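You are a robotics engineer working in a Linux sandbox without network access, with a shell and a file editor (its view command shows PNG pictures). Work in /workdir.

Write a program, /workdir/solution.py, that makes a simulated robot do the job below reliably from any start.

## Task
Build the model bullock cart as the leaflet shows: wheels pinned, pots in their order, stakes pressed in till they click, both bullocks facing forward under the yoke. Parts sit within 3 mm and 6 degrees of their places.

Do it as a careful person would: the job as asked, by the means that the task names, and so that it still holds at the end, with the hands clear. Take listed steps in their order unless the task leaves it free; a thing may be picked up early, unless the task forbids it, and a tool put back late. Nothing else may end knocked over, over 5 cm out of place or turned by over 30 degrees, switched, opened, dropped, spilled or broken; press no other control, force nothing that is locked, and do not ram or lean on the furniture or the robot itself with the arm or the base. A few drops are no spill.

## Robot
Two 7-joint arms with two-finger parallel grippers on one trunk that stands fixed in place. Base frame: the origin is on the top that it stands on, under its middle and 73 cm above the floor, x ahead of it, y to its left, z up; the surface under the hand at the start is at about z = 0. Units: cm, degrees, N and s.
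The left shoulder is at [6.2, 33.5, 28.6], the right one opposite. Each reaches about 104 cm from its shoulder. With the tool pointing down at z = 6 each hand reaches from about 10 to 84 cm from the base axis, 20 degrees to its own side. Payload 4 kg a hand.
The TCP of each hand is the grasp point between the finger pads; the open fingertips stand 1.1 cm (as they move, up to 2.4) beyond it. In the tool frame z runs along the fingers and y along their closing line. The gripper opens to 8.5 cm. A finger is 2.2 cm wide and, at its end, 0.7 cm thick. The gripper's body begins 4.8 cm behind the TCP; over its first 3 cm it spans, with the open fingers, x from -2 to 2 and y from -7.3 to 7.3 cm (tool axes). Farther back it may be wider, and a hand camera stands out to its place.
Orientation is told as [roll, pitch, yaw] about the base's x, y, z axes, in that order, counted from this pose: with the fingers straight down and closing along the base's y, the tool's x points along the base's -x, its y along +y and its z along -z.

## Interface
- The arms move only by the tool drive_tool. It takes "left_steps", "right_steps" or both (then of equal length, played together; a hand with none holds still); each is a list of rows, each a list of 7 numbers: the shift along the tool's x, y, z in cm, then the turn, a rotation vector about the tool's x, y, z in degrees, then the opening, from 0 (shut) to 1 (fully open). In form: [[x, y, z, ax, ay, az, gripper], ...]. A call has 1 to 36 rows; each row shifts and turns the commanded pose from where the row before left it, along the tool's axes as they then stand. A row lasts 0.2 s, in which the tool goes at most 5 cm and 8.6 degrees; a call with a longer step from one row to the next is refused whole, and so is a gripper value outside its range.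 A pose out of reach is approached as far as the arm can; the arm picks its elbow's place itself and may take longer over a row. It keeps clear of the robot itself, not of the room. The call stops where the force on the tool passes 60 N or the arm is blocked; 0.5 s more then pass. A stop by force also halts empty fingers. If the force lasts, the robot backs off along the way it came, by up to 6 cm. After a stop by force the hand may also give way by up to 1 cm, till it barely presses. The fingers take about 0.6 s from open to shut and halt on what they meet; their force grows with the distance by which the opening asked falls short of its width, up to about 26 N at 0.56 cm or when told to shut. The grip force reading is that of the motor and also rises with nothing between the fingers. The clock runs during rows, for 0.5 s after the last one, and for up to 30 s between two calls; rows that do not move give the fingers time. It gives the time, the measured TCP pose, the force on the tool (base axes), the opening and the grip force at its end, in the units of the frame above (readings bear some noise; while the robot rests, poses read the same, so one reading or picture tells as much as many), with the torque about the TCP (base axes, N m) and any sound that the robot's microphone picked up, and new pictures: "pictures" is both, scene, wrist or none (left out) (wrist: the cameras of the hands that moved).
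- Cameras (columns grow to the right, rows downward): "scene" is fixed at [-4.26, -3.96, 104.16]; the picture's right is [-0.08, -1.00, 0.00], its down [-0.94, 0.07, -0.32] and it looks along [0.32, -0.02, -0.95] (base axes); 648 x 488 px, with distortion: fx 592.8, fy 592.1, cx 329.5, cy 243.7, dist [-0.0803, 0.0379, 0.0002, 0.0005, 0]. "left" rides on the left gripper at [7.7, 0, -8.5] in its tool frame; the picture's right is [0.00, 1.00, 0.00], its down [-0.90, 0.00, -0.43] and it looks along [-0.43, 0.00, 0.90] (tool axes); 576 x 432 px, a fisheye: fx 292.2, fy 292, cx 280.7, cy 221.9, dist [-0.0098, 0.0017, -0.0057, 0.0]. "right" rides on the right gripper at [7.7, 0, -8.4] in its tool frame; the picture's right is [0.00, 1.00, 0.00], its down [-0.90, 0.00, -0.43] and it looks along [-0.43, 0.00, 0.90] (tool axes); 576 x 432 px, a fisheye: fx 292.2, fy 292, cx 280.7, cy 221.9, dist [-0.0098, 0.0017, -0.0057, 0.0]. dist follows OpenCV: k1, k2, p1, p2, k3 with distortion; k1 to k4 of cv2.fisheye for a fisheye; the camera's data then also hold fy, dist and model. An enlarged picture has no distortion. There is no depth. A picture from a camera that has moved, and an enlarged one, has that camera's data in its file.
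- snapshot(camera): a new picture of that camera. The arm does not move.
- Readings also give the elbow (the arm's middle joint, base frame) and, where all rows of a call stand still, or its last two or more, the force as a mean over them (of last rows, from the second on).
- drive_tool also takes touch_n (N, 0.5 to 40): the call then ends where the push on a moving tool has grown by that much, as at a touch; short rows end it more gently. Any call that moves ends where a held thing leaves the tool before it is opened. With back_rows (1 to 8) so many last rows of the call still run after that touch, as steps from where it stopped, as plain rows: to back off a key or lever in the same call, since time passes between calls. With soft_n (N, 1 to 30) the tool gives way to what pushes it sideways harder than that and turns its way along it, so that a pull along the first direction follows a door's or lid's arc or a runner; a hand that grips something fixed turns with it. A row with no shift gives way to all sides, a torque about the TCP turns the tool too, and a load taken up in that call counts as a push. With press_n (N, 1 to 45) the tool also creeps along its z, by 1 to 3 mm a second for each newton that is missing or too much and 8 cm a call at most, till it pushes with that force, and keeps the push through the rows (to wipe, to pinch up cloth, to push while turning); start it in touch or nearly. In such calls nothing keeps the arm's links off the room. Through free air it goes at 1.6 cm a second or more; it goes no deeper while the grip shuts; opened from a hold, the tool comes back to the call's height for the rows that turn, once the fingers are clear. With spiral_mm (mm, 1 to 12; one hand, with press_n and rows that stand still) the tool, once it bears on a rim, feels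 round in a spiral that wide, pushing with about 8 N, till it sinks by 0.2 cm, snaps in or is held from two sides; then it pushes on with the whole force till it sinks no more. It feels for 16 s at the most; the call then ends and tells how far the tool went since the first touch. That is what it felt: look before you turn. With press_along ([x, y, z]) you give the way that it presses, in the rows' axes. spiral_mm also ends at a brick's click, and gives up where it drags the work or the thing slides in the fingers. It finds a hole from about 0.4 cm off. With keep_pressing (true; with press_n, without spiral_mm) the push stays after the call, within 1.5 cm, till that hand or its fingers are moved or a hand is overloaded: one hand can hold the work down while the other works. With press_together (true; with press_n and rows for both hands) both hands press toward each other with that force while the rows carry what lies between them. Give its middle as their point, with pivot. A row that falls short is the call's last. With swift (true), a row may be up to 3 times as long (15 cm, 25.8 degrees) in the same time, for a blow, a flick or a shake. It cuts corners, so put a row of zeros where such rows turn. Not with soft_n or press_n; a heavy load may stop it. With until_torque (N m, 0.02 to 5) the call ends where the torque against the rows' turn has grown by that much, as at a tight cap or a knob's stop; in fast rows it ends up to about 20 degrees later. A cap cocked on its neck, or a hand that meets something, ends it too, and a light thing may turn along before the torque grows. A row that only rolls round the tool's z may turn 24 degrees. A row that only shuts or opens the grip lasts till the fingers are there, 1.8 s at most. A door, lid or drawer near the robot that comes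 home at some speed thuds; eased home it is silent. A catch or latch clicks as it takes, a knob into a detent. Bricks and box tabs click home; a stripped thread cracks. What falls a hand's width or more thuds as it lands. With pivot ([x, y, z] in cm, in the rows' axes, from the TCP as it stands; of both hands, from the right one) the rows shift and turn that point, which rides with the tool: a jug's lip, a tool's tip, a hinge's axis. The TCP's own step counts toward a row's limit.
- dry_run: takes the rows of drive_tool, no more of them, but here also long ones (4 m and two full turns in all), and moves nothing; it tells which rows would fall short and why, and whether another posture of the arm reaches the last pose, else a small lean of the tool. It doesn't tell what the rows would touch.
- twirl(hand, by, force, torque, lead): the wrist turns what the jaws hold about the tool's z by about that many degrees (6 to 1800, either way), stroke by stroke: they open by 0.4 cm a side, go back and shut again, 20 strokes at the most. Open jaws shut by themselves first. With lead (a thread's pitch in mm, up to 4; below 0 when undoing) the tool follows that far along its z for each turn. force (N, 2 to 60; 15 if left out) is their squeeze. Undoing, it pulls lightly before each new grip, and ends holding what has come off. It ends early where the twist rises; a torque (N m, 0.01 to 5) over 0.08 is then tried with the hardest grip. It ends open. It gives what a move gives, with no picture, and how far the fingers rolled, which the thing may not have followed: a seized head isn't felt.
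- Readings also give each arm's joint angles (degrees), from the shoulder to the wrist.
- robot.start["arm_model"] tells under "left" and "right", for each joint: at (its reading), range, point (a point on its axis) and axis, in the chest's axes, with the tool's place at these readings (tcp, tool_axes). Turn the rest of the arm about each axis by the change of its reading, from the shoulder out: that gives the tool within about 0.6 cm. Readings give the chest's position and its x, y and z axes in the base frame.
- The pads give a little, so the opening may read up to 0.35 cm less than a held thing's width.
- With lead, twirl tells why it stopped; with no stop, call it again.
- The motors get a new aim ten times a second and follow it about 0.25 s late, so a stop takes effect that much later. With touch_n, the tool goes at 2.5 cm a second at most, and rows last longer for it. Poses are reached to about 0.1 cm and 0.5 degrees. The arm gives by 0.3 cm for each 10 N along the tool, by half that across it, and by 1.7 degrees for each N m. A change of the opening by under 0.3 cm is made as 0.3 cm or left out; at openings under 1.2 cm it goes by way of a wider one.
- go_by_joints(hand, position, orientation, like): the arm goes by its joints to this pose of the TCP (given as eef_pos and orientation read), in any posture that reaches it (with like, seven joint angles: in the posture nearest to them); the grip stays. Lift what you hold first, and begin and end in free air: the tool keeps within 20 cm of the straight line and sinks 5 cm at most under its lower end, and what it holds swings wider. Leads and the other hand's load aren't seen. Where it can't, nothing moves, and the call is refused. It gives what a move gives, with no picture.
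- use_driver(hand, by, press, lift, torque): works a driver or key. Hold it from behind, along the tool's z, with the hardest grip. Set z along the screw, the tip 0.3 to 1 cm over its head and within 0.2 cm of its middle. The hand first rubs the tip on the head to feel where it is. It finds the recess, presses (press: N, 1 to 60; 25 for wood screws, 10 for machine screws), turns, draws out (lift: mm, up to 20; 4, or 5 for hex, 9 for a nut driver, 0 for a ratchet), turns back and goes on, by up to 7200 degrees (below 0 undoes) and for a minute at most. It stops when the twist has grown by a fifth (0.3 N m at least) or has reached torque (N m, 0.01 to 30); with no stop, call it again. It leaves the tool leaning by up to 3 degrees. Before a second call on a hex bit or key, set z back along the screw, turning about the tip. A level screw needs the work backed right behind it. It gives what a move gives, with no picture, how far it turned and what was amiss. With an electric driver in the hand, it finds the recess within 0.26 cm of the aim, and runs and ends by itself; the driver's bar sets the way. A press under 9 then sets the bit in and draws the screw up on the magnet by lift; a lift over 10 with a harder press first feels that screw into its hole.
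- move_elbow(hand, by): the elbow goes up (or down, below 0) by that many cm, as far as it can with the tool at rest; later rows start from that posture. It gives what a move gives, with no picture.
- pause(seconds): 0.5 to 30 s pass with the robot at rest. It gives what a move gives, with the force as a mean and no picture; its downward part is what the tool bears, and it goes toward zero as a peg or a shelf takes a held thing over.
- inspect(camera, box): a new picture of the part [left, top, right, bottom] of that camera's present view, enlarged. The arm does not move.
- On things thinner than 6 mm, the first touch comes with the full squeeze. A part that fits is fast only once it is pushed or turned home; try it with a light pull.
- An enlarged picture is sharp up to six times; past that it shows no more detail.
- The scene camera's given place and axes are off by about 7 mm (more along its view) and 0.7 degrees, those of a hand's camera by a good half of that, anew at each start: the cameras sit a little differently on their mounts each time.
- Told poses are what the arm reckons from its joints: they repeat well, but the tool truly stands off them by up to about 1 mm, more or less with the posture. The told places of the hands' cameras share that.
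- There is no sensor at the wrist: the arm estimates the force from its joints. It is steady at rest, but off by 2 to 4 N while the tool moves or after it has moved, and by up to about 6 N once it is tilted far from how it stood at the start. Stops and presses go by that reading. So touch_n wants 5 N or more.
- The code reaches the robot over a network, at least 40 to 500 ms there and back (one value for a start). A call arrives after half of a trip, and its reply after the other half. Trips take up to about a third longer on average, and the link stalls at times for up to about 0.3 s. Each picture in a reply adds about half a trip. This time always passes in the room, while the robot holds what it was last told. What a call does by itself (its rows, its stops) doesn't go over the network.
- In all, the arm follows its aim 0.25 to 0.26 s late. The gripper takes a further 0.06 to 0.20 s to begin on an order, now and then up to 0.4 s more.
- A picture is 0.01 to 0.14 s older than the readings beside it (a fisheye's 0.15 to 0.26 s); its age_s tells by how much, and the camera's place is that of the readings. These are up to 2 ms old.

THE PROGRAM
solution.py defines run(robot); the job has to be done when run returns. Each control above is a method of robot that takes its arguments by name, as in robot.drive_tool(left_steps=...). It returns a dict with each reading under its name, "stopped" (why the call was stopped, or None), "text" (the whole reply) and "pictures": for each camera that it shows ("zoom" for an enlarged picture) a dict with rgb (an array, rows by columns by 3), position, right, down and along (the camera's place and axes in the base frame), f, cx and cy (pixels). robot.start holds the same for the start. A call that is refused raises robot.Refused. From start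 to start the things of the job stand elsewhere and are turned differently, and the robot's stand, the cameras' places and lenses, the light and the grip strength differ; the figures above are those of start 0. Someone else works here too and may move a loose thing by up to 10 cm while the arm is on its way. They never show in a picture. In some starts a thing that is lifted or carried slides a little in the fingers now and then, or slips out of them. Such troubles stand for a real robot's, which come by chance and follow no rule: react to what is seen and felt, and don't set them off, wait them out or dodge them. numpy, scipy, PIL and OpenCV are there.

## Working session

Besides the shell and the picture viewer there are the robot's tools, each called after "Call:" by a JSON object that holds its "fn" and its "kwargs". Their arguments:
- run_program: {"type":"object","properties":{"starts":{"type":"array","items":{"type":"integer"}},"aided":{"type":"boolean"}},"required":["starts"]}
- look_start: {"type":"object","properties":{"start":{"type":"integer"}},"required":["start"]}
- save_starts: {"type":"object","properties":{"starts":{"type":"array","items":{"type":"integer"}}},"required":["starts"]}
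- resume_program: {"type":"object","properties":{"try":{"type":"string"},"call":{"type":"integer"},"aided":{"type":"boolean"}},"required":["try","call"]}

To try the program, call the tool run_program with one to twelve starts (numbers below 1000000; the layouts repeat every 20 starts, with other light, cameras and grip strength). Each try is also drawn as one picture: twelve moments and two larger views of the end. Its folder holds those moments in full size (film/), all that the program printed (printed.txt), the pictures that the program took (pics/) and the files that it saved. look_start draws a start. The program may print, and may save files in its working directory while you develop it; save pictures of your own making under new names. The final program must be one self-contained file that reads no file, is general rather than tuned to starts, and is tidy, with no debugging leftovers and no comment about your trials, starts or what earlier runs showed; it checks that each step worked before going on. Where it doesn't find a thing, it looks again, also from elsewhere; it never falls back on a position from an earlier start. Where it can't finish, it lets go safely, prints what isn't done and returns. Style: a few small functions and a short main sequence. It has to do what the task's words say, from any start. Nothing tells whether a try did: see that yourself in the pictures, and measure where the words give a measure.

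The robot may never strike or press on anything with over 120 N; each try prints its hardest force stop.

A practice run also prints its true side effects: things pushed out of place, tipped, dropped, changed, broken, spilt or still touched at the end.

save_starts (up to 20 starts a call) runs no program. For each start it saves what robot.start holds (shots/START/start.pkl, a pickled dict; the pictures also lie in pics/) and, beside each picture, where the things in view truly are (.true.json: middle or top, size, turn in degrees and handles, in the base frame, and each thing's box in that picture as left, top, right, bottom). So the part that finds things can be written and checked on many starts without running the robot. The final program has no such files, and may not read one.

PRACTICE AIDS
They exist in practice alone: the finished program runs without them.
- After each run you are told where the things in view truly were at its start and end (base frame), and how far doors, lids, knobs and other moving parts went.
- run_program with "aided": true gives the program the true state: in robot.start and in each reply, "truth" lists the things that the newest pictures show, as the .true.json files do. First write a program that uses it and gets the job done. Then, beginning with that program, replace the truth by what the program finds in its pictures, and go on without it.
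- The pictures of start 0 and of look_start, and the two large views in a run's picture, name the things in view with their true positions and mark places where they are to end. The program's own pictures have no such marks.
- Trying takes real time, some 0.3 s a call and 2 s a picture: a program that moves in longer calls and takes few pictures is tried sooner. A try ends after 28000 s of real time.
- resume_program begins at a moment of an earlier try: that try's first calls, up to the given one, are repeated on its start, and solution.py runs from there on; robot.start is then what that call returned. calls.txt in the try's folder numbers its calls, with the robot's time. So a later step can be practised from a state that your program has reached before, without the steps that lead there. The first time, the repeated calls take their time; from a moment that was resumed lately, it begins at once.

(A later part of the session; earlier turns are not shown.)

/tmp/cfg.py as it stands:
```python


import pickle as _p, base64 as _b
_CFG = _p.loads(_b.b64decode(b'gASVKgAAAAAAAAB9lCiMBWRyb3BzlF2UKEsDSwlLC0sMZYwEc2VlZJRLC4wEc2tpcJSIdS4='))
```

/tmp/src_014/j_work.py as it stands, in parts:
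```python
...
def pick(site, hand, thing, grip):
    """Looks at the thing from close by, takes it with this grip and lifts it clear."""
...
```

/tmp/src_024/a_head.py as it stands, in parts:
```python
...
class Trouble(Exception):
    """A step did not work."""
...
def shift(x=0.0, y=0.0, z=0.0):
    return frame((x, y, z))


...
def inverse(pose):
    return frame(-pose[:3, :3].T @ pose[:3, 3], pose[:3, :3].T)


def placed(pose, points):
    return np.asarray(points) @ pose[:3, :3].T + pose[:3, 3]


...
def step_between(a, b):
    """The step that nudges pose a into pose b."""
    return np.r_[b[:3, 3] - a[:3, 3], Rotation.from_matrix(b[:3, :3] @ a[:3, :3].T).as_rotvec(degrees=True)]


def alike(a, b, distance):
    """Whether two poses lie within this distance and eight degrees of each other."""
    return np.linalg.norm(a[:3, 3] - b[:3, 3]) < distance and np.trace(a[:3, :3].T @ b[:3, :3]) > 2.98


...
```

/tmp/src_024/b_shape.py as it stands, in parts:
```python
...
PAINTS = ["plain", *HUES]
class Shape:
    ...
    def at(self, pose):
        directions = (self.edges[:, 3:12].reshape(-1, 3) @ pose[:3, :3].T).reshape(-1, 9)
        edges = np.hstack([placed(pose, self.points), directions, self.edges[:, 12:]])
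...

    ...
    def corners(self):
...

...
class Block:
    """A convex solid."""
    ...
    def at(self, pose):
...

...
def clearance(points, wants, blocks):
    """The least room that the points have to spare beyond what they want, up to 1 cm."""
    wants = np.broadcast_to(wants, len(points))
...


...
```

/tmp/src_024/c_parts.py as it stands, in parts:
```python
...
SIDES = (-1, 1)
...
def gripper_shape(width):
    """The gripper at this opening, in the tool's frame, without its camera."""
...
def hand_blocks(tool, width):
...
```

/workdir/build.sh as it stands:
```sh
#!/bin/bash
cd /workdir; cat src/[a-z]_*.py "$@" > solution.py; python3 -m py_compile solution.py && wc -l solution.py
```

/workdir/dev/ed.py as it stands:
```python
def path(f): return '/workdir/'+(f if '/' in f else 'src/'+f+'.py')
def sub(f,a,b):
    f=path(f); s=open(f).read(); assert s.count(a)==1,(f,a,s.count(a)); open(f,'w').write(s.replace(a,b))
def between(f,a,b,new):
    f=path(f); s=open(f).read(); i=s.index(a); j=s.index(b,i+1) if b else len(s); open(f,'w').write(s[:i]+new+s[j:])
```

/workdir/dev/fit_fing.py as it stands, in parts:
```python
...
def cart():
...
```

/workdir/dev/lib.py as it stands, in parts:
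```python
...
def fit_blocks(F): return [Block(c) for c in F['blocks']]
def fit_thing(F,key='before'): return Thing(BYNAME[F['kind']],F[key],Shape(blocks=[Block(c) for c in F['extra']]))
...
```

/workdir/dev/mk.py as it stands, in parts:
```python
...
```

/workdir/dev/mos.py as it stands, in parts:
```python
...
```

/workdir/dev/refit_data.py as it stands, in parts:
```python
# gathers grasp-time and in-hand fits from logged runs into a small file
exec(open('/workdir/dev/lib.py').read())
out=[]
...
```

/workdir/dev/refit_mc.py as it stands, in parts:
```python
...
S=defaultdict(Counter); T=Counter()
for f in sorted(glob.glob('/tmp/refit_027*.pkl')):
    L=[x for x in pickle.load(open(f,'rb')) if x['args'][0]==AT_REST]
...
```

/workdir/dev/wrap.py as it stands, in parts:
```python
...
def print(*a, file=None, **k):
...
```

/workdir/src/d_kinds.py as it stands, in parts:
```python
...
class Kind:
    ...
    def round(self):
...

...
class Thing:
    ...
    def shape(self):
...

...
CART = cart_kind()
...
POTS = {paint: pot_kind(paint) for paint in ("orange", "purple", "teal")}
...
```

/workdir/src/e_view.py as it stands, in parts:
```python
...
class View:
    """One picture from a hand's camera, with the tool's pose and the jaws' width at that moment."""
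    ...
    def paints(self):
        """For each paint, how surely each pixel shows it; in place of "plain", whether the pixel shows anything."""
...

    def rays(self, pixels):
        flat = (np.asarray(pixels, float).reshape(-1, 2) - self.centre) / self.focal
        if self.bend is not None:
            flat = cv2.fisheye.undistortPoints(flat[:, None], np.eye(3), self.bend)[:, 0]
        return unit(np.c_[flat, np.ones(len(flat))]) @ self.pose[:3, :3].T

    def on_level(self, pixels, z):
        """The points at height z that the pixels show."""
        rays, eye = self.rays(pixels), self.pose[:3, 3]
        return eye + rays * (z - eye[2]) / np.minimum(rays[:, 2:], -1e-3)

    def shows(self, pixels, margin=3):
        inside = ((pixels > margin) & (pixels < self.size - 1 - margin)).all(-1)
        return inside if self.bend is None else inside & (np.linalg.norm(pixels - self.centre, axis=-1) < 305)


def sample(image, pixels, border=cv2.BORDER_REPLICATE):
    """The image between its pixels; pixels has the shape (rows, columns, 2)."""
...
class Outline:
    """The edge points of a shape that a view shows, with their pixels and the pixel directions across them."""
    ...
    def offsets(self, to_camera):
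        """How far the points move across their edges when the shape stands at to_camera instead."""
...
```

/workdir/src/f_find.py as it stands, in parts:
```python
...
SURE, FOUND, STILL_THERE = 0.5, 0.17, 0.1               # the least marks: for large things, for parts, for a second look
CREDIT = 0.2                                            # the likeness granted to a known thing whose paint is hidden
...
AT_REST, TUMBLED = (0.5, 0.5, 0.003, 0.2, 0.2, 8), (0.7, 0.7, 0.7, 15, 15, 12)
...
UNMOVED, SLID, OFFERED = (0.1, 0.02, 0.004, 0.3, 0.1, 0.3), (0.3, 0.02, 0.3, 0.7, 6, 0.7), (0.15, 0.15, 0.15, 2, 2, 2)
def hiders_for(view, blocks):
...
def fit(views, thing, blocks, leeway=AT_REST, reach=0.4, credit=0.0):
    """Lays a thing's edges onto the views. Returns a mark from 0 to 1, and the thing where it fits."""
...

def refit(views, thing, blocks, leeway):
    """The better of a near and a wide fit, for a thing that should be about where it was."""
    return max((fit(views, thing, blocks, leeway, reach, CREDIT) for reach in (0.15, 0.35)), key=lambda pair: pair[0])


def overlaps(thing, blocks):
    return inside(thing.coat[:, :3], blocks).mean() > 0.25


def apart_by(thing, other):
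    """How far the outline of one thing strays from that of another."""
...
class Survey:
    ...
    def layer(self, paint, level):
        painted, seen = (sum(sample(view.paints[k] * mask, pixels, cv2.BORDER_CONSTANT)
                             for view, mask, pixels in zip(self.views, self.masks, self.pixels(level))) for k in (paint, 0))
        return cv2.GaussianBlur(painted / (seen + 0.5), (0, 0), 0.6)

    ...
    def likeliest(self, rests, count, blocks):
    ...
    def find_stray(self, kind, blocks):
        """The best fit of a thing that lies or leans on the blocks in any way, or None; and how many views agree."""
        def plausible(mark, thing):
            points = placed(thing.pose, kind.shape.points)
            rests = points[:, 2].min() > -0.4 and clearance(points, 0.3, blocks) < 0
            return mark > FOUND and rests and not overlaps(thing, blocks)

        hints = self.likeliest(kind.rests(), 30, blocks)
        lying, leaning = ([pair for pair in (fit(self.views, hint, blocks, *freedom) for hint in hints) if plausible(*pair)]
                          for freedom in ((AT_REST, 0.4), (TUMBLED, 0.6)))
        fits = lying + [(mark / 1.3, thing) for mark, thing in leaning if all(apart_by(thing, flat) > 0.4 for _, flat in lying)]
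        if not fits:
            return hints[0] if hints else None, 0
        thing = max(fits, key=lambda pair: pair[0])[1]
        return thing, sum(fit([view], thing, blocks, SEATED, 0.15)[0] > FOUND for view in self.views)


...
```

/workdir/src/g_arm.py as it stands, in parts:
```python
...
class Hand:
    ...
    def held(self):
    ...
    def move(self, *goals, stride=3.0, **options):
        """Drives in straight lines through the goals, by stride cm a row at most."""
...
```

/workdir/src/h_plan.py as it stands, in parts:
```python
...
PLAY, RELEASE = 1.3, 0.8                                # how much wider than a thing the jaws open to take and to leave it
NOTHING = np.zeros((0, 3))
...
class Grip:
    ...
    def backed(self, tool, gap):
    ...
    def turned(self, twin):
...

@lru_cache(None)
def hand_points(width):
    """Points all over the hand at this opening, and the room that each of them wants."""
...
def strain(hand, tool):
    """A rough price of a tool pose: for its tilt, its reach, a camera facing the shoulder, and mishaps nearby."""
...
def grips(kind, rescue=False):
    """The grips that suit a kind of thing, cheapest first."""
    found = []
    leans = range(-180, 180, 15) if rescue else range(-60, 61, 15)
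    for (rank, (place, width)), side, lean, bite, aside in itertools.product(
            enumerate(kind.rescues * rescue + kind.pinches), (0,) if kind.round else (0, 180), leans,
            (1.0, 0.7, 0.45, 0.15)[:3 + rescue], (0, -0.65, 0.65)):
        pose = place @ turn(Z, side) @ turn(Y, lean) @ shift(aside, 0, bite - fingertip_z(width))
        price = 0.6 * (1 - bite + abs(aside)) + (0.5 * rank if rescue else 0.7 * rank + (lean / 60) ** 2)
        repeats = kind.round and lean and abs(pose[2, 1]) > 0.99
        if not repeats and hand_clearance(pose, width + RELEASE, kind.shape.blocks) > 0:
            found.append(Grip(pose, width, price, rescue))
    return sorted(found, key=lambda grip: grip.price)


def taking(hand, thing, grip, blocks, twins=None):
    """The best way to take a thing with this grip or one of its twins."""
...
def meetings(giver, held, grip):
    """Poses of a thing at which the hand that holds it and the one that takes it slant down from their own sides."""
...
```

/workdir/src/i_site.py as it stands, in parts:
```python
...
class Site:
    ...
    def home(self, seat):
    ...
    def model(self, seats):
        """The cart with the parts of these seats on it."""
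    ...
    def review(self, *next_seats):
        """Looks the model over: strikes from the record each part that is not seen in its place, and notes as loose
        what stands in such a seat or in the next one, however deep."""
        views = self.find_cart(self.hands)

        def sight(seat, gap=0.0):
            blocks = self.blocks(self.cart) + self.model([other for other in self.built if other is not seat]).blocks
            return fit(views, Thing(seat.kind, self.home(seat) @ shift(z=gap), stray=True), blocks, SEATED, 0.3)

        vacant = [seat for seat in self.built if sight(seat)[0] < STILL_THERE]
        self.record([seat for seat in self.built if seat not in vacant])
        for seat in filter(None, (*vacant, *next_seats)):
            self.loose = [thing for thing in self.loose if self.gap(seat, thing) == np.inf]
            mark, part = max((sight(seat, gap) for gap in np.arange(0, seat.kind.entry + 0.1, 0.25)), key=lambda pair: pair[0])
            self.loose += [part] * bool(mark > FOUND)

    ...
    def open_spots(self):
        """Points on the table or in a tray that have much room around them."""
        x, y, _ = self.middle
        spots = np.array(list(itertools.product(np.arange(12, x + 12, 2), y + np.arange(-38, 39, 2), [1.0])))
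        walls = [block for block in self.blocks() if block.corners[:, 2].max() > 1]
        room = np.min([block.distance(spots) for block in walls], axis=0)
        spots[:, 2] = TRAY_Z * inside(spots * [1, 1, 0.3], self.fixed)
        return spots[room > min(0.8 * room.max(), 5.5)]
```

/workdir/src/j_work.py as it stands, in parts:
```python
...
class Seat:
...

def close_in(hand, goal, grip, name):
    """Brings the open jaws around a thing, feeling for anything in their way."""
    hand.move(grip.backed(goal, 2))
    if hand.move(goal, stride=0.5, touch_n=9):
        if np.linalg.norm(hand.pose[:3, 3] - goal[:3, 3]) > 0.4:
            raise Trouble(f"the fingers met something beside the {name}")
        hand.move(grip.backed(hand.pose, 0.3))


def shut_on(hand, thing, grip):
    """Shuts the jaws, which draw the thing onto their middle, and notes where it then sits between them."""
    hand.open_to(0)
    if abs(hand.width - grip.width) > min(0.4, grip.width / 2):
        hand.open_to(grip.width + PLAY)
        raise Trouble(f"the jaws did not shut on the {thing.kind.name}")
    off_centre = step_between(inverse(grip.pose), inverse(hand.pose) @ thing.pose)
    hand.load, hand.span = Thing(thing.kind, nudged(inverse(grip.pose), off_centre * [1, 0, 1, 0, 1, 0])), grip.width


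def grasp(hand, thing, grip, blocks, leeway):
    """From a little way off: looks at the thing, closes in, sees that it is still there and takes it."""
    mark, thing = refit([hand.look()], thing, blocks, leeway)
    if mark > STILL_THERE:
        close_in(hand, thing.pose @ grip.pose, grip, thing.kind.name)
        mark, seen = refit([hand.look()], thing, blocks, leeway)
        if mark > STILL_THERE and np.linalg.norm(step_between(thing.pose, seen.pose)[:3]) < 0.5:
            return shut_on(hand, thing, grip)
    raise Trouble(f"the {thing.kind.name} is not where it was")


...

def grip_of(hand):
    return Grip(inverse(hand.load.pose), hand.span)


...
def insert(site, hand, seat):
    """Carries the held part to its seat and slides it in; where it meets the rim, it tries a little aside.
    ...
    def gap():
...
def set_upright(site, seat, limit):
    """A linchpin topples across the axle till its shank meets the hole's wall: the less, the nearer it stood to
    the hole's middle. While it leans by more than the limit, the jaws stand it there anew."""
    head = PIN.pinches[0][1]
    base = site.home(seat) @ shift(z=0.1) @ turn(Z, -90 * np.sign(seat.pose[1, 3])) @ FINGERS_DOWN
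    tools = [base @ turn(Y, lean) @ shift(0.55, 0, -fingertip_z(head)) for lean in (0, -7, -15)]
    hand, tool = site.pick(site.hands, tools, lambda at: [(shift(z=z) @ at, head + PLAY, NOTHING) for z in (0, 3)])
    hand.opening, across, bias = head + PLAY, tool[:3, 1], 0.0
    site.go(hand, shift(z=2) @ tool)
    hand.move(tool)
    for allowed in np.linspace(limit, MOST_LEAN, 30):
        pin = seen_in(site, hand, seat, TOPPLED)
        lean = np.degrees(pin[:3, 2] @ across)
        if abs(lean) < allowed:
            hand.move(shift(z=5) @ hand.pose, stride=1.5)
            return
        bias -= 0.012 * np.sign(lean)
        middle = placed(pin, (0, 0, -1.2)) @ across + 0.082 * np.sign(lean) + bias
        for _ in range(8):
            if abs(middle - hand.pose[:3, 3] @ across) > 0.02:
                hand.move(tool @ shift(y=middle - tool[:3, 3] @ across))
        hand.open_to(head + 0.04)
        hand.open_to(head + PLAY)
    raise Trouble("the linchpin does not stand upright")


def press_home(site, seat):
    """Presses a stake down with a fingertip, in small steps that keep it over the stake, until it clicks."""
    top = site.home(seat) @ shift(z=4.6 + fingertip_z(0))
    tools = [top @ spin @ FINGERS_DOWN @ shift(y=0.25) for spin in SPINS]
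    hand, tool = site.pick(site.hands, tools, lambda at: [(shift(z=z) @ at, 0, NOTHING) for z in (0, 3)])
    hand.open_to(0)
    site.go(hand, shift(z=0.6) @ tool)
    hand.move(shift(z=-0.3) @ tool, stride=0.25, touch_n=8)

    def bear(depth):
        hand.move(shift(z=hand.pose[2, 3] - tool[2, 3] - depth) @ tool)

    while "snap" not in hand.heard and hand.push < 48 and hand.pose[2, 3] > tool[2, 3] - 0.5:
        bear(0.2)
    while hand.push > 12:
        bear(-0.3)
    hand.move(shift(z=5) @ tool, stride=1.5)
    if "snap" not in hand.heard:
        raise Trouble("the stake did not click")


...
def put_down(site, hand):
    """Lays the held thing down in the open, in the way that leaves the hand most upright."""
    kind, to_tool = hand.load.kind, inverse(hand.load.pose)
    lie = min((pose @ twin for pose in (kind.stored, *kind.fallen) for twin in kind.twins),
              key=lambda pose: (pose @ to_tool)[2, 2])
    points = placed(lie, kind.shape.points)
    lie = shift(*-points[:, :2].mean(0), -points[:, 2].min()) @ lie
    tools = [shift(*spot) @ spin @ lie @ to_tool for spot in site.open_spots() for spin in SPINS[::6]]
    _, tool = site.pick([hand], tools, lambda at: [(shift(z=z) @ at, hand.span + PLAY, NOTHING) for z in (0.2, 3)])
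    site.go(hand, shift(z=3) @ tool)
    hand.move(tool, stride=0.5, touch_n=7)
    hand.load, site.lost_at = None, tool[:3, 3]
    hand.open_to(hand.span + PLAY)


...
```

```bash
cd /workdir; cat > dev/refit_mc2.py <<'E'
exec(open('/workdir/dev/lib.py').read())
from collections import defaultdict
rng=np.random.default_rng(1)
def check(views,load,blocks,down,extra,margin=1.3):
    mark,best=fit(views,load,blocks,UNMOVED,0.15,CREDIT)
    for step in [s*down for s in (0,.3,.6)]+extra:
        better,slid=fit(views,replace(load,pose=shift(*step)@load.pose),blocks,SLID,0.3,CREDIT)
        if better>margin*mark: mark,best=better/margin,slid
    return mark,best
S=defaultdict(Counter)
for f in sorted(glob.glob('/tmp/refit_027*.pkl'))[::2]+['/tmp/refit_030_start18.pkl']:
    L=[x for x in pickle.load(open(f,'rb')) if x['args'][0]==UNMOVED]
    for k,x in enumerate(L):
        _,tool,pose,w,tint=x['views'][0]; v=[View(x['pic'],tool,inverse(tool)@pose,w,tint)]; B=fit_blocks(x); t=fit_thing(x,'after')
        name=x['kind'].split()[-1]
        if x['run']=='030_start18':
            if x['call'] in(714,717,720):
                t=fit_thing([y for y in L if y['call']==714][0])
                for extra in ([],[.4*X,-.4*X]):
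                    m,s=check(v,t,B,Z,extra); print(x['call'],len(extra),round(m,2),step_between(t.pose,s.pose))
            continue
        for tag,extra in (('old',[]),('new',[.4*X,-.4*X])):
          for margin in (1.3,1.1):
            m,s=check(v,t,B,Z,extra,margin); e=np.linalg.norm(s.pose[:3,3]-t.pose[:3,3])
            S[name,'good',margin,tag]['kept' if e<0.1 else 'moved']+=1
            if e>=.1 and tag=='new' and margin==1.3: print('moved',x['run'],x['call'],name,round(x['mark'],2),round(m,2),step_between(t.pose,s.pose))
        g=replace(t,pose=shift(rng.choice([-1,1])*rng.uniform(.2,.55))@t.pose)
        for tag,extra in (('old',[]),('new',[.4*X,-.4*X])):
            m,s=check(v,g,B,Z,extra); e=np.linalg.norm(s.pose[:3,3]-t.pose[:3,3])
            S[name,'off',1.3,tag]['found' if e<0.15 else 'wrong']+=1
for k in sorted(S): print(k,dict(S[k]))
E
time python3 dev/refit_mc2.py
```

```text
moved 027_start61 645 bullock 0.0 0.2 [-0.26  0.01  0.2   0.44 -1.71 -0.64]
moved 027_start61 648 bullock 0.0 0.21 [-0.26  0.01  0.2   0.38 -1.65 -0.71]
moved 027_start61 653 bullock 0.0 0.21 [-0.24  0.01  0.19  0.37 -1.48 -0.76]
moved 027_start61 658 bullock 0.0 0.21 [-0.25  0.01  0.19  0.4  -1.37 -0.85]
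moved 027_start61 663 bullock 0.0 0.21 [-0.24  0.01  0.19  0.42 -1.27 -0.91]
moved 027_start61 668 bullock 0.0 0.21 [-0.24  0.01  0.18  0.44 -1.33 -0.91]
moved 027_start61 673 bullock 0.0 0.19 [-0.18  0.01  0.16  0.41 -0.85 -0.91]
moved 027_start66 182 linchpin 0.44 0.49 [-0.12  0.    0.22 -0.09  3.41 -0.  ]
moved 027_start66 508 rail 0.55 0.61 [ 0.01  0.    0.28  0.07  2.13 -0.02]
moved 027_start66 554 bullock 0.05 0.18 [-0.39  0.01  0.26  0.46 -2.79 -0.48]
moved 027_start68 365 stake 0.33 0.45 [-0.09  0.    0.13 -0.05 -0.38 -0.  ]
moved 027_start68 503 rail 0.27 0.65 [ 0.04  0.    0.34  0.11  3.1  -0.08]
moved 027_start68 598 bullock 0.06 0.19 [-0.09  0.    0.1  -0.    0.19  0.2 ]
moved 027_start68 601 bullock 0.0 0.15 [-0.09  0.    0.11 -0.04 -0.63 -0.05]
moved 027_start72 199 wheel 0.03 0.05 [ 0.18  0.    0.01  0.08  3.38 -0.04]
moved 027_start72 601 stake 0.41 0.46 [-0.12 -0.    0.13 -0.08 -0.11  0.02]
moved 027_start72 604 stake 0.43 0.45 [-0.11 -0.    0.11 -0.09 -0.26  0.02]
moved 027_start77 453 stake 0.38 0.39 [-0.21 -0.    0.28 -0.02  1.08  0.01]
714 0 0.07 [ 0.1   0.01  0.    0.17 -0.   -0.  ]
714 2 0.27 [-0.42  0.01  0.04  0.44 -0.74 -0.  ]
717 0 0.09 [-0.08  0.02  0.6   0.27  4.89 -0.  ]
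717 2 0.22 [-0.43  0.01  0.06  0.36 -0.59 -0.  ]
720 0 0.15 [-0.48  0.01  0.1   0.4  -3.5  -0.  ]
720 2 0.23 [-0.42  0.01  0.01  0.38 -1.3  -0.  ]
('bullock', 'good', 1.1, 'new') {'kept': 24, 'moved': 11}
('bullock', 'good', 1.1, 'old') {'kept': 24, 'moved': 11}
('bullock', 'good', 1.3, 'new') {'kept': 25, 'moved': 10}
('bullock', 'good', 1.3, 'old') {'kept': 25, 'moved': 10}
('bullock', 'off', 1.3, 'new') {'found': 24, 'wrong': 11}
('bullock', 'off', 1.3, 'old') {'found': 24, 'wrong': 11}
('linchpin', 'good', 1.1, 'new') {'kept': 27, 'moved': 4}
('linchpin', 'good', 1.1, 'old') {'kept': 29, 'moved': 2}
('linchpin', 'good', 1.3, 'new') {'kept': 30, 'moved': 1}
('linchpin', 'good', 1.3, 'old') {'kept': 30, 'moved': 1}
('linchpin', 'off', 1.3, 'new') {'found': 27, 'wrong': 4}
('linchpin', 'off', 1.3, 'old') {'wrong': 10, 'found': 21}
('pot', 'good', 1.1, 'new') {'kept': 45}
('pot', 'good', 1.1, 'old') {'kept': 45}
('pot', 'good', 1.3, 'new') {'kept': 45}
('pot', 'good', 1.3, 'old') {'kept': 45}
('pot', 'off', 1.3, 'new') {'found': 45}
('pot', 'off', 1.3, 'old') {'found': 42, 'wrong': 3}
('rail', 'good', 1.1, 'new') {'kept': 25, 'moved': 5}
('rail', 'good', 1.1, 'old') {'kept': 26, 'moved': 4}
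('rail', 'good', 1.3, 'new') {'kept': 28, 'moved': 2}
('rail', 'good', 1.3, 'old') {'kept': 28, 'moved': 2}
('rail', 'off', 1.3, 'new') {'found': 25, 'wrong': 5}
('rail', 'off', 1.3, 'old') {'found': 21, 'wrong': 9}
('stake', 'good', 1.1, 'new') {'kept': 60, 'moved': 30}
('stake', 'good', 1.1, 'old') {'kept': 63, 'moved': 27}
('stake', 'good', 1.3, 'new') {'kept': 86, 'moved': 4}
('stake', 'good', 1.3, 'old') {'kept': 86, 'moved': 4}
('stake', 'off', 1.3, 'new') {'found': 79, 'wrong': 11}
('stake', 'off', 1.3, 'old') {'wrong': 38, 'found': 52}
('wheel', 'good', 1.1, 'new') {'kept': 30, 'moved': 4}
('wheel', 'good', 1.1, 'old') {'kept': 30, 'moved': 4}
('wheel', 'good', 1.3, 'new') {'kept': 33, 'moved': 1}
('wheel', 'good', 1.3, 'old') {'kept': 33, 'moved': 1}
('wheel', 'off', 1.3, 'new') {'found': 33, 'wrong': 1}
('wheel', 'off', 1.3, 'old') {'found': 33, 'wrong': 1}
('yoke', 'good', 1.1, 'new') {'moved': 3, 'kept': 12}
('yoke', 'good', 1.1, 'old') {'moved': 3, 'kept': 12}
('yoke', 'good', 1.3, 'new') {'kept': 15}
('yoke', 'good', 1.3, 'old') {'kept': 15}
('yoke', 'off', 1.3, 'new') {'found': 15}
('yoke', 'off', 1.3, 'old') {'found': 13, 'wrong': 2}
real	2m18.656s
user	2m18.151s
sys	0m0.664s
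```

```bash
cd /workdir; cp -r src /tmp/src_030; cat > /tmp/e1.py <<'E'
import sys; sys.path.insert(0,'/workdir/dev')
from ed import *
between('f_find','def refit(','def overlaps(','''def best_of(fits):
    return max(fits, key=lambda pair: pair[0])


def refit(views, thing, blocks, leeway):
    """The better of a near and a wide fit, for a thing that should be about where it was."""
    return best_of(fit(views, thing, blocks, leeway, reach, CREDIT) for reach in (0.15, 0.35))


def fit_aside(views, thing, blocks, leeway, steps):
    """The best of the fits that start with the thing moved by one of these steps."""
    guesses = (replace(thing, pose=shift(*step) @ thing.pose) for step in steps)
    return best_of(fit(views, guess, blocks, leeway, 0.3, CREDIT) for guess in guesses)


''')
sub('f_find','thing = max(fits, key=lambda pair: pair[0])[1]','thing = best_of(fits)[1]')
sub('i_site','mark, part = max((sight(seat, gap) for gap in np.arange(0, seat.kind.entry + 0.1, 0.25)), key=lambda pair: pair[0])','mark, part = best_of(sight(seat, gap) for gap in np.arange(0, seat.kind.entry + 0.1, 0.25))')
sub('i_site','np.arange(12, x + 12, 2)','np.arange(17, x + 12, 2)')
sub('h_plan','(1.0, 0.7, 0.45, 0.15)[:3 + rescue]','(1.0, 0.7, 0.45)')
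between('j_work','def close_in(','def shut_on(','''def close_in(hand, goal, grip, name):
    """Brings the open jaws around a thing, feeling for anything in their way."""
    hand.move(grip.backed(goal, 2))
    touched = hand.move(goal, stride=0.5, touch_n=9)
    if not alike(hand.pose, goal, 0.4):
        raise Trouble(f"the fingers did not get around the {name}")
    if touched:
        hand.move(grip.backed(hand.pose, 0.3))


''')
between('j_work','def grasp(','def grip_of(','''def look_at(hand, thing, blocks, leeway):
    """Fits a thing to a new picture, about where it was or a little aside."""
    views = [hand.look()]
    near, aside = refit(views, thing, blocks, leeway), fit_aside(views, thing, blocks, leeway, np.outer(SIDES, 0.45 * X + 0 * Y))
    return aside if aside[0] > 1.15 * near[0] else near


def grasp(hand, thing, grip, blocks, leeway):
    """From a little way off: looks at the thing, closes in, sees that it is still there and takes it."""
    mark, thing = look_at(hand, thing, blocks, leeway)
    if mark > STILL_THERE:
        close_in(hand, thing.pose @ grip.pose, grip, thing.kind.name)
        mark, seen = look_at(hand, thing, blocks, leeway)
        if mark > STILL_THERE and np.linalg.norm(step_between(thing.pose, seen.pose)[:3]) < 0.5:
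            return shut_on(hand, thing, grip)
    raise Trouble(f"the {thing.kind.name} is not where it was")


def check_load(site, hand, margin=1.3):
    """Fits the held thing to an enlarged picture. It counts as slid or turned if it then fits better by the margin."""
    view = hand.look(placed(hand.held.pose, hand.load.kind.shape.corners()))
    views = [View(view.picture, np.eye(4), hand.mount, view.width, view.tint)]
    blocks = [block.at(inverse(view.tool)) for block in site.cart.blocks]
    down = -view.tool[2, :3] * [1, 0, 1]
    firm = fit(views, hand.load, blocks, UNMOVED, 0.15, CREDIT)
    slid = fit_aside(views, hand.load, blocks, SLID, [0 * down, 0.3 * down, 0.6 * down, 0.4 * X, -0.4 * X])
    hand.load = slid[1] if slid[0] > margin * firm[0] else firm[1]


''')
sub('j_work','''    views = [hand.look()]
    near, aside = refit(views, thing, blocks, leeway), fit_aside(views, thing, blocks, leeway, np.outer(SIDES, 0.45 * X + 0 * Y))
''','''    views = [hand.look()]
    near = refit(views, thing, blocks, leeway)
    aside = fit_aside(views, thing, blocks, leeway, 0.45 * np.array([X, -X, Y, -Y]))
''')
E
python3 /tmp/e1.py; cat > dev/refit_mc3.py <<'E'
exec(open('/workdir/dev/lib.py').read())
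from collections import defaultdict
rng=np.random.default_rng(0)
class H:
    def __init__(s,v): s.v=v
    def look(s): return s.v
S=defaultdict(Counter)
for f in sorted(glob.glob('/tmp/refit_027*.pkl'))+['/tmp/refit_030_start2.pkl','/tmp/refit_030_start5.pkl','/tmp/refit_030_start18.pkl']:
    L=[x for x in pickle.load(open(f,'rb')) if x['args'][0]==AT_REST]
    for k,x in enumerate(L):
        _,tool,pose,w,tint=x['views'][0]; v=View(x['pic'],tool,inverse(tool)@pose,w,tint); B=fit_blocks(x); t=fit_thing(x,'after'); name=x['kind'].split()[-1]
        m,s=look_at(H(v),fit_thing(x),B,AT_REST); e=np.linalg.norm(s.pose[:3,3]-t.pose[:3,3])
        S[name,'asis']['same' if e<0.1 else 'changed']+=1
        if e>=0.1 and max(m,x['mark'])>0.08: print(x['run'],x['call'],name,round(x['mark'],2),round(m,2),step_between(t.pose,s.pose))
        if x['mark']<0.25: continue
        a=rng.uniform(0,6.3); d=rng.uniform(0.2,0.8); g=replace(t,pose=shift(d*np.cos(a),d*np.sin(a))@t.pose)
        m,s=look_at(H(v),g,B,AT_REST); e=np.linalg.norm(s.pose[:3,3]-t.pose[:3,3])
        S[name,'off']['rej' if m<STILL_THERE else 'ok' if e<0.12 else 'wrong']+=1
for k in sorted(S): print(k,dict(S[k]))
E
time python3 dev/refit_mc3.py
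```

```text
027_start73 122 linchpin 0.36 0.86 [ 0.19  0.2  -0.   -0.    0.    0.  ]
027_start73 125 linchpin 0.2 0.73 [ 0.22  0.26  0.   -0.   -0.   -0.  ]
030_start2 212 linchpin 0.35 0.75 [ 0.12  0.06  0.    0.    0.   -9.63]
030_start5 247 linchpin 0.27 0.45 [  0.2   -0.08  -0.    -0.01   0.01 -14.3 ]
030_start18 450 linchpin 0.23 0.39 [ -0.13  -0.14  -0.     0.     0.   -16.33]
030_start18 453 linchpin 0.14 0.38 [ -0.18  -0.14  -0.    -0.    -0.   -12.2 ]
030_start18 629 stake 0.05 0.31 [-0.03  0.86 -0.   -0.02  0.05 -0.  ]
030_start18 708 stake 0.05 0.44 [-0.25  0.49 -0.   -0.01  0.06  0.  ]
030_start18 711 stake 0.25 0.6 [-0.24  0.15 -0.    0.02  0.05  0.  ]
('bullock', 'asis') {'same': 50}
('bullock', 'off') {'ok': 49}
('linchpin', 'asis') {'same': 60, 'changed': 6}
('linchpin', 'off') {'ok': 58, 'wrong': 5}
('pot', 'asis') {'same': 80, 'changed': 2}
('pot', 'off') {'ok': 80}
('rail', 'asis') {'same': 48}
('rail', 'off') {'ok': 48}
('stake', 'asis') {'same': 162, 'changed': 3}
('stake', 'off') {'ok': 156, 'wrong': 7}
('wheel', 'asis') {'same': 60}
('wheel', 'off') {'ok': 60}
('yoke', 'asis') {'same': 25, 'changed': 1}
('yoke', 'off') {'ok': 25}
real	1m52.006s
user	1m51.536s
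sys	0m0.576s
```

```bash
cd /workdir; cat > /tmp/e2.py <<'E'
import sys; sys.path.insert(0,'/workdir/dev')
from ed import *
sub('j_work','''        if mark > STILL_THERE and np.linalg.norm(step_between(thing.pose, seen.pose)[:3]) < 0.5:
            return shut_on(hand, thing, grip)
''','''        moved = np.linalg.norm(seen.pose[:3, 3] - thing.pose[:3, 3])
        if mark > STILL_THERE and moved < 0.5:
            return shut_on(hand, seen if moved > 0.15 else thing, grip)
''')
E
python3 /tmp/e2.py; ./build.sh; awk 'length>120 {print FILENAME":"FNR": "length}' src/*.py; python3 -m pyflakes solution.py 2>&1 | head
```

```text
1752 solution.py
src/c_parts.py:110: 123
src/e_view.py:151: 121
src/f_find.py:7: 121
src/f_find.py:80: 124
src/f_find.py:125: 124
src/f_find.py:127: 128
src/f_find.py:139: 121
src/g_arm.py:17: 123
src/h_plan.py:7: 123
src/h_plan.py:167: 123
src/h_plan.py:171: 125
src/h_plan.py:205: 124
src/i_site.py:116: 123
src/i_site.py:148: 125
src/j_work.py:39: 127
src/j_work.py:166: 123
python3.13: No module named pyflakes
```

```bash
cd /workdir; awk 'length>120 {print FILENAME":"FNR": "$0}' src/*.py; python3 - <<'E'
import ast,re,collections
s=open('/workdir/solution.py').read(); t=ast.parse(s)
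names=set()
for n in ast.walk(t):
    if isinstance(n,(ast.FunctionDef,ast.ClassDef)): names.add(n.name)
    if isinstance(n,ast.Name) and isinstance(n.ctx,ast.Store): names.add(n.id)
    if isinstance(n,ast.Attribute) and isinstance(n.ctx,ast.Store): names.add(n.attr)
    if isinstance(n,ast.alias): names.add(n.name)
    if isinstance(n,ast.arg): names.add(n.arg)
print([n for n in names if len(re.findall(r'\b'+n+r'\b',s))<2])
# unused locals / args
for f in ast.walk(t):
    if isinstance(f,ast.FunctionDef):
        st={n.id for n in ast.walk(f) if isinstance(n,ast.Name) and isinstance(n.ctx,ast.Store)}|{a.arg for a in f.args.args}
        ld={n.id for n in ast.walk(f) if isinstance(n,ast.Name) and isinstance(n.ctx,ast.Load)}
        u=st-ld-{'_','self'}
        if u: print(f.name,u)
L=sorted(((f.end_lineno-f.lineno+1,f.name) for f in ast.walk(t) if isinstance(f,ast.FunctionDef)),reverse=True); print(L[:12])
E
```

```text
src/c_parts.py:110:     knuckle = Block([(x, *p) for x in (-1.5, 1.5) for p in ((y + 0.15, z - 3.2), (y + 1.45, z - 3.2), (0.5, -8), (2, -8))])
src/e_view.py:151:         moves = np.array([np.concatenate([o.offsets(inverse(pairs[k][0]) @ pairs[k][1]) for o, k in zip(outlines, used)])
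src/f_find.py:7: SURE, FOUND, STILL_THERE = 0.5, 0.17, 0.1               # the least marks: for large things, for parts, for a second look
src/f_find.py:80:                              for view, mask, pixels in zip(self.views, self.masks, self.pixels(level))) for k in (paint, 0))
src/f_find.py:125:         lying, leaning = ([pair for pair in (fit(self.views, hint, blocks, *freedom) for hint in hints) if plausible(*pair)]
src/f_find.py:127:         fits = lying + [(mark / 1.3, thing) for mark, thing in leaning if all(apart_by(thing, flat) > 0.4 for _, flat in lying)]
src/f_find.py:139:     shown = {paint: cv2.GaussianBlur(sample(view.paints[PAINTS.index(paint)], pixels, cv2.BORDER_CONSTANT), (0, 0), blur)
src/g_arm.py:17:         self.low, self.high = np.array(model["range"]).T + np.array([[7, 7, 7, 18, 7, 7, 7], [-7, -7, -7, -4, -7, -7, -7]])
src/h_plan.py:7: PLAY, RELEASE = 1.3, 0.8                                # how much wider than a thing the jaws open to take and to leave it
src/h_plan.py:167:         options = [(strain(giver, pose @ held.pose) + strain(taker, pose @ twin @ grip.pose) + pose[2, 3] / 30, pose, twin)
src/h_plan.py:171:             way = taking(taker, Thing(kind, pose), replace(grip, slant=True), blocks + hand_blocks(tool, held.width), [twin])
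src/h_plan.py:205:     points = np.vstack([hand_points(round(width, 1))[0] for width in (hand.width, hand.span if hand.load else hand.opening)]
src/i_site.py:116:         sights = [(view, CART.shape, hiders_for(view, [])) for view in views] + [(views[0], gripper_shape(hand.width), [])]
src/i_site.py:148:             points = [placed(thing.pose, thing.shape.corners()) for thing in self.loose if (thing.pose[1, 3] - y) * side > 0]
src/j_work.py:39:             hand, tool = site.pick(site.hands, tools, lambda at: [(shift(*step) @ at, 0, NOTHING) for step in (3 * Z, *track)])
src/j_work.py:166:         hand.move(shift(*site.home(seat)[:3, 2] * (seat.kind.entry + 0.5 - site.gap(seat, thing))) @ hand.pose, stride=0.5)
['on_level', 'numpy', 'run', '__post_init__', '__add__']
[(41, 'insert'), (32, 'align'), (28, 'build'), (25, 'posture'), (24, 'set_upright'), (23, 'calibrate'), (23, '__init__'), (21, 'route'), (21, 'push_out'), (20, 'take_stock'), (20, 'choose'), (19, 'press_home')]
```

```bash
cd /workdir; cat > /tmp/e3.py <<'E'
import sys; sys.path.insert(0,'/workdir/dev')
from ed import *
between('e_view','    def on_level(','    def shows(','')
between('e_view','    def rays(','    def shows(','')
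sub('c_parts','''    knuckle = Block([(x, *p) for x in (-1.5, 1.5) for p in ((y + 0.15, z - 3.2), (y + 1.45, z - 3.2), (0.5, -8), (2, -8))])
    elbow = 7.0 + 0.05 * y
    link = Block([(x, *p) for x in (-1.4, 1.4)
                  for p in ((y + 1, z - 3.7), (y + 3.1, z - 4.6), (elbow, z - 9.8), (3, -9))])
''','''    knuckle = Block([(x, *p) for x in (-1.5, 1.5)
                     for p in ((y + 0.15, z - 3.2), (y + 1.45, z - 3.2), (0.5, -8), (2, -8))])
    link = Block([(x, *p) for x in (-1.4, 1.4)
                  for p in ((y + 1, z - 3.7), (y + 3.1, z - 4.6), (7.0 + 0.05 * y, z - 9.8), (3, -9))])
''')
sub('e_view','''        moves = np.array([np.concatenate([o.offsets(inverse(pairs[k][0]) @ pairs[k][1]) for o, k in zip(outlines, used)])
                          for pairs in map(relate, x + probes)])
''','''        to_cameras = [[inverse(pairs[k][0]) @ pairs[k][1] for k in used] for pairs in map(relate, x + probes)]
        moves = np.array([np.concatenate(list(map(Outline.offsets, outlines, poses))) for poses in to_cameras])
''')
sub('f_find','''SURE, FOUND, STILL_THERE = 0.5, 0.17, 0.1               # the least marks: for large things, for parts, for a second look
CREDIT = 0.2                                            # the likeness granted to a known thing whose paint is hidden
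''','''SURE, FOUND, STILL_THERE = 0.5, 0.17, 0.1       # the least marks: for large things, for parts, for a second look
CREDIT = 0.2                                    # the likeness granted to a known thing whose paint is hidden
''')
sub('f_find','''        painted, seen = (sum(sample(view.paints[k] * mask, pixels, cv2.BORDER_CONSTANT)
                             for view, mask, pixels in zip(self.views, self.masks, self.pixels(level))) for k in (paint, 0))
''','''        sights = list(zip(self.views, self.masks, self.pixels(level)))
        painted, seen = (sum(sample(view.paints[k] * mask, pixels, cv2.BORDER_CONSTANT)
                             for view, mask, pixels in sights) for k in (paint, 0))
''')
between('f_find','        def plausible(mark, thing):','        if not fits:','''        def plausible(mark, thing):
            points = placed(thing.pose, kind.shape.points)
            rests = points[:, 2].min() > -0.4 and clearance(points, 0.3, blocks) < 0
            return mark > FOUND and rests and not overlaps(thing, blocks)

        def fitted(leeway, reach):
            return [pair for hint in hints if plausible(*(pair := fit(self.views, hint, blocks, leeway, reach)))]

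        hints = self.likeliest(kind.rests(), 30, blocks)
        lying = fitted(AT_REST, 0.4)
        fits = lying + [(mark / 1.3, thing) for mark, thing in fitted(TUMBLED, 0.6)
                        if all(apart_by(thing, flat) > 0.4 for _, flat in lying)]
''')
sub('f_find','''    shown = {paint: cv2.GaussianBlur(sample(view.paints[PAINTS.index(paint)], pixels, cv2.BORDER_CONSTANT), (0, 0), blur)
             for paint, blur in (*((paint, 3) for paint in POTS), ("green", 1))}
''','''    shown = {paint: sample(image, pixels, cv2.BORDER_CONSTANT) for paint, image in zip(PAINTS, view.paints)}
    shown = {paint: cv2.GaussianBlur(image, (0, 0), 3 if paint in POTS else 1) for paint, image in shown.items()}
''')
sub('g_arm','''        self.low, self.high = np.array(model["range"]).T + np.array([[7, 7, 7, 18, 7, 7, 7], [-7, -7, -7, -4, -7, -7, -7]])
''','''        low, high = np.array(model["range"]).T
        self.low, self.high = low + [7, 7, 7, 18, 7, 7, 7], high - [7, 7, 7, 4, 7, 7, 7]
''')
sub('h_plan','PLAY, RELEASE = 1.3, 0.8                                # how','PLAY, RELEASE = 1.3, 0.8                # how')
sub('h_plan','''        options = [(strain(giver, pose @ held.pose) + strain(taker, pose @ twin @ grip.pose) + pose[2, 3] / 30, pose, twin)
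                   for twin in twins if price < np.inf for pose in meetings(giver, held, grip.turned(twin))]
        for _, pose, twin in sorted(options, key=lambda option: option[0])[:12]:
            tool = pose @ held.pose
            way = taking(taker, Thing(kind, pose), replace(grip, slant=True), blocks + hand_blocks(tool, held.width), [twin])
''','''        options = [(pose, twin, strain(giver, pose @ held.pose) + strain(taker, pose @ twin @ grip.pose))
                   for twin in twins if price < np.inf for pose in meetings(giver, held, grip.turned(twin))]
        for pose, twin, _ in sorted(options, key=lambda option: option[2] + option[0][2, 3] / 30)[:12]:
            tool, slanted = pose @ held.pose, replace(grip, slant=True)
            way = taking(taker, Thing(kind, pose), slanted, blocks + hand_blocks(tool, held.width), [twin])
''')
sub('h_plan','''    points = np.vstack([hand_points(round(width, 1))[0] for width in (hand.width, hand.span if hand.load else hand.opening)]
                       + [placed(hand.load.pose, hand.load.kind.shape.points[::5]) if hand.load else NOTHING])
''','''    carried = placed(hand.load.pose, hand.load.kind.shape.points[::5]) if hand.load else NOTHING
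    widths = (hand.width, hand.span if hand.load else hand.opening)
    points = np.vstack([carried] + [hand_points(round(width, 1))[0] for width in widths])
''')
sub('i_site','''        sights = [(view, CART.shape, hiders_for(view, [])) for view in views] + [(views[0], gripper_shape(hand.width), [])]
''','''        sights = [(view, CART.shape, hiders_for(view, [])) for view in views]
        sights.append((views[0], gripper_shape(hand.width), []))
''')
sub('i_site','''            points = [placed(thing.pose, thing.shape.corners()) for thing in self.loose if (thing.pose[1, 3] - y) * side > 0]
''','''            points = [placed(thing.pose, thing.shape.corners()) for thing in self.loose
                      if (thing.pose[1, 3] - y) * side > 0]
''')
sub('j_work','''            hand, tool = site.pick(site.hands, tools, lambda at: [(shift(*step) @ at, 0, NOTHING) for step in (3 * Z, *track)])
''','''            hand, tool = site.pick(site.hands, tools, passing([3 * Z, *track], 0))
''')
sub('j_work','''        hand.move(shift(*site.home(seat)[:3, 2] * (seat.kind.entry + 0.5 - site.gap(seat, thing))) @ hand.pose, stride=0.5)
''','''        outward = site.home(seat)[:3, 2] * (seat.kind.entry + 0.5 - site.gap(seat, thing))
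        hand.move(shift(*outward) @ hand.pose, stride=0.5)
''')
sub('j_work','lambda at: [(shift(z=z) @ at, head + PLAY, NOTHING) for z in (0, 3)])','passing([0 * Z, 3 * Z], head + PLAY))')
sub('j_work','lambda at: [(shift(z=z) @ at, 0, NOTHING) for z in (0, 3)])','passing([0 * Z, 3 * Z], 0))')
sub('j_work','lambda at: [(shift(z=z) @ at, hand.span + PLAY, NOTHING) for z in (0.2, 3)])','passing([0.2 * Z, 3 * Z], hand.span + PLAY))')
sub('h_plan','''@lru_cache
def grips(''','''def passing(steps, width):
    """The stations of a hand that has to be free at these steps from a tool pose."""
    return lambda tool: [(shift(*step) @ tool, width, NOTHING) for step in steps]


@lru_cache
def grips(''')
E
python3 /tmp/e3.py; ./build.sh; awk 'length>120 {print FILENAME":"FNR": "$0}' src/*.py; grep -n "rays\|on_level" src/*.py; grep -n -A12 "def choose" src/j_work.py | head -5
```

```text
1755 solution.py
src/f_find.py:57:    """How far the outline of one thing strays from that of another."""
src/i_site.py:137:        """Finds the loose parts, their racks, and the trays on either side of the cart."""
49:def choose(site, seat):
50-    """Which part to take for a seat, and in what way. A stray part comes first, then the farthest one."""
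51-    things = sorted((thing for thing in site.loose if thing.kind is seat.kind), key=lambda thing: -thing.pose[0, 3])
52-    if len(things) + sum(done.kind is seat.kind for done in site.built) < KIT[seat.kind]:
53-        site.loose.append(site.seek(seat.kind, site.lost_at))
```

```bash
cd /workdir; rm -rf runs/028_* runs/029_* runs/01[0-9]_*/replies.pkl 2>/dev/null; python3 dev/mk.py
```

```text
1895 solution.py
```

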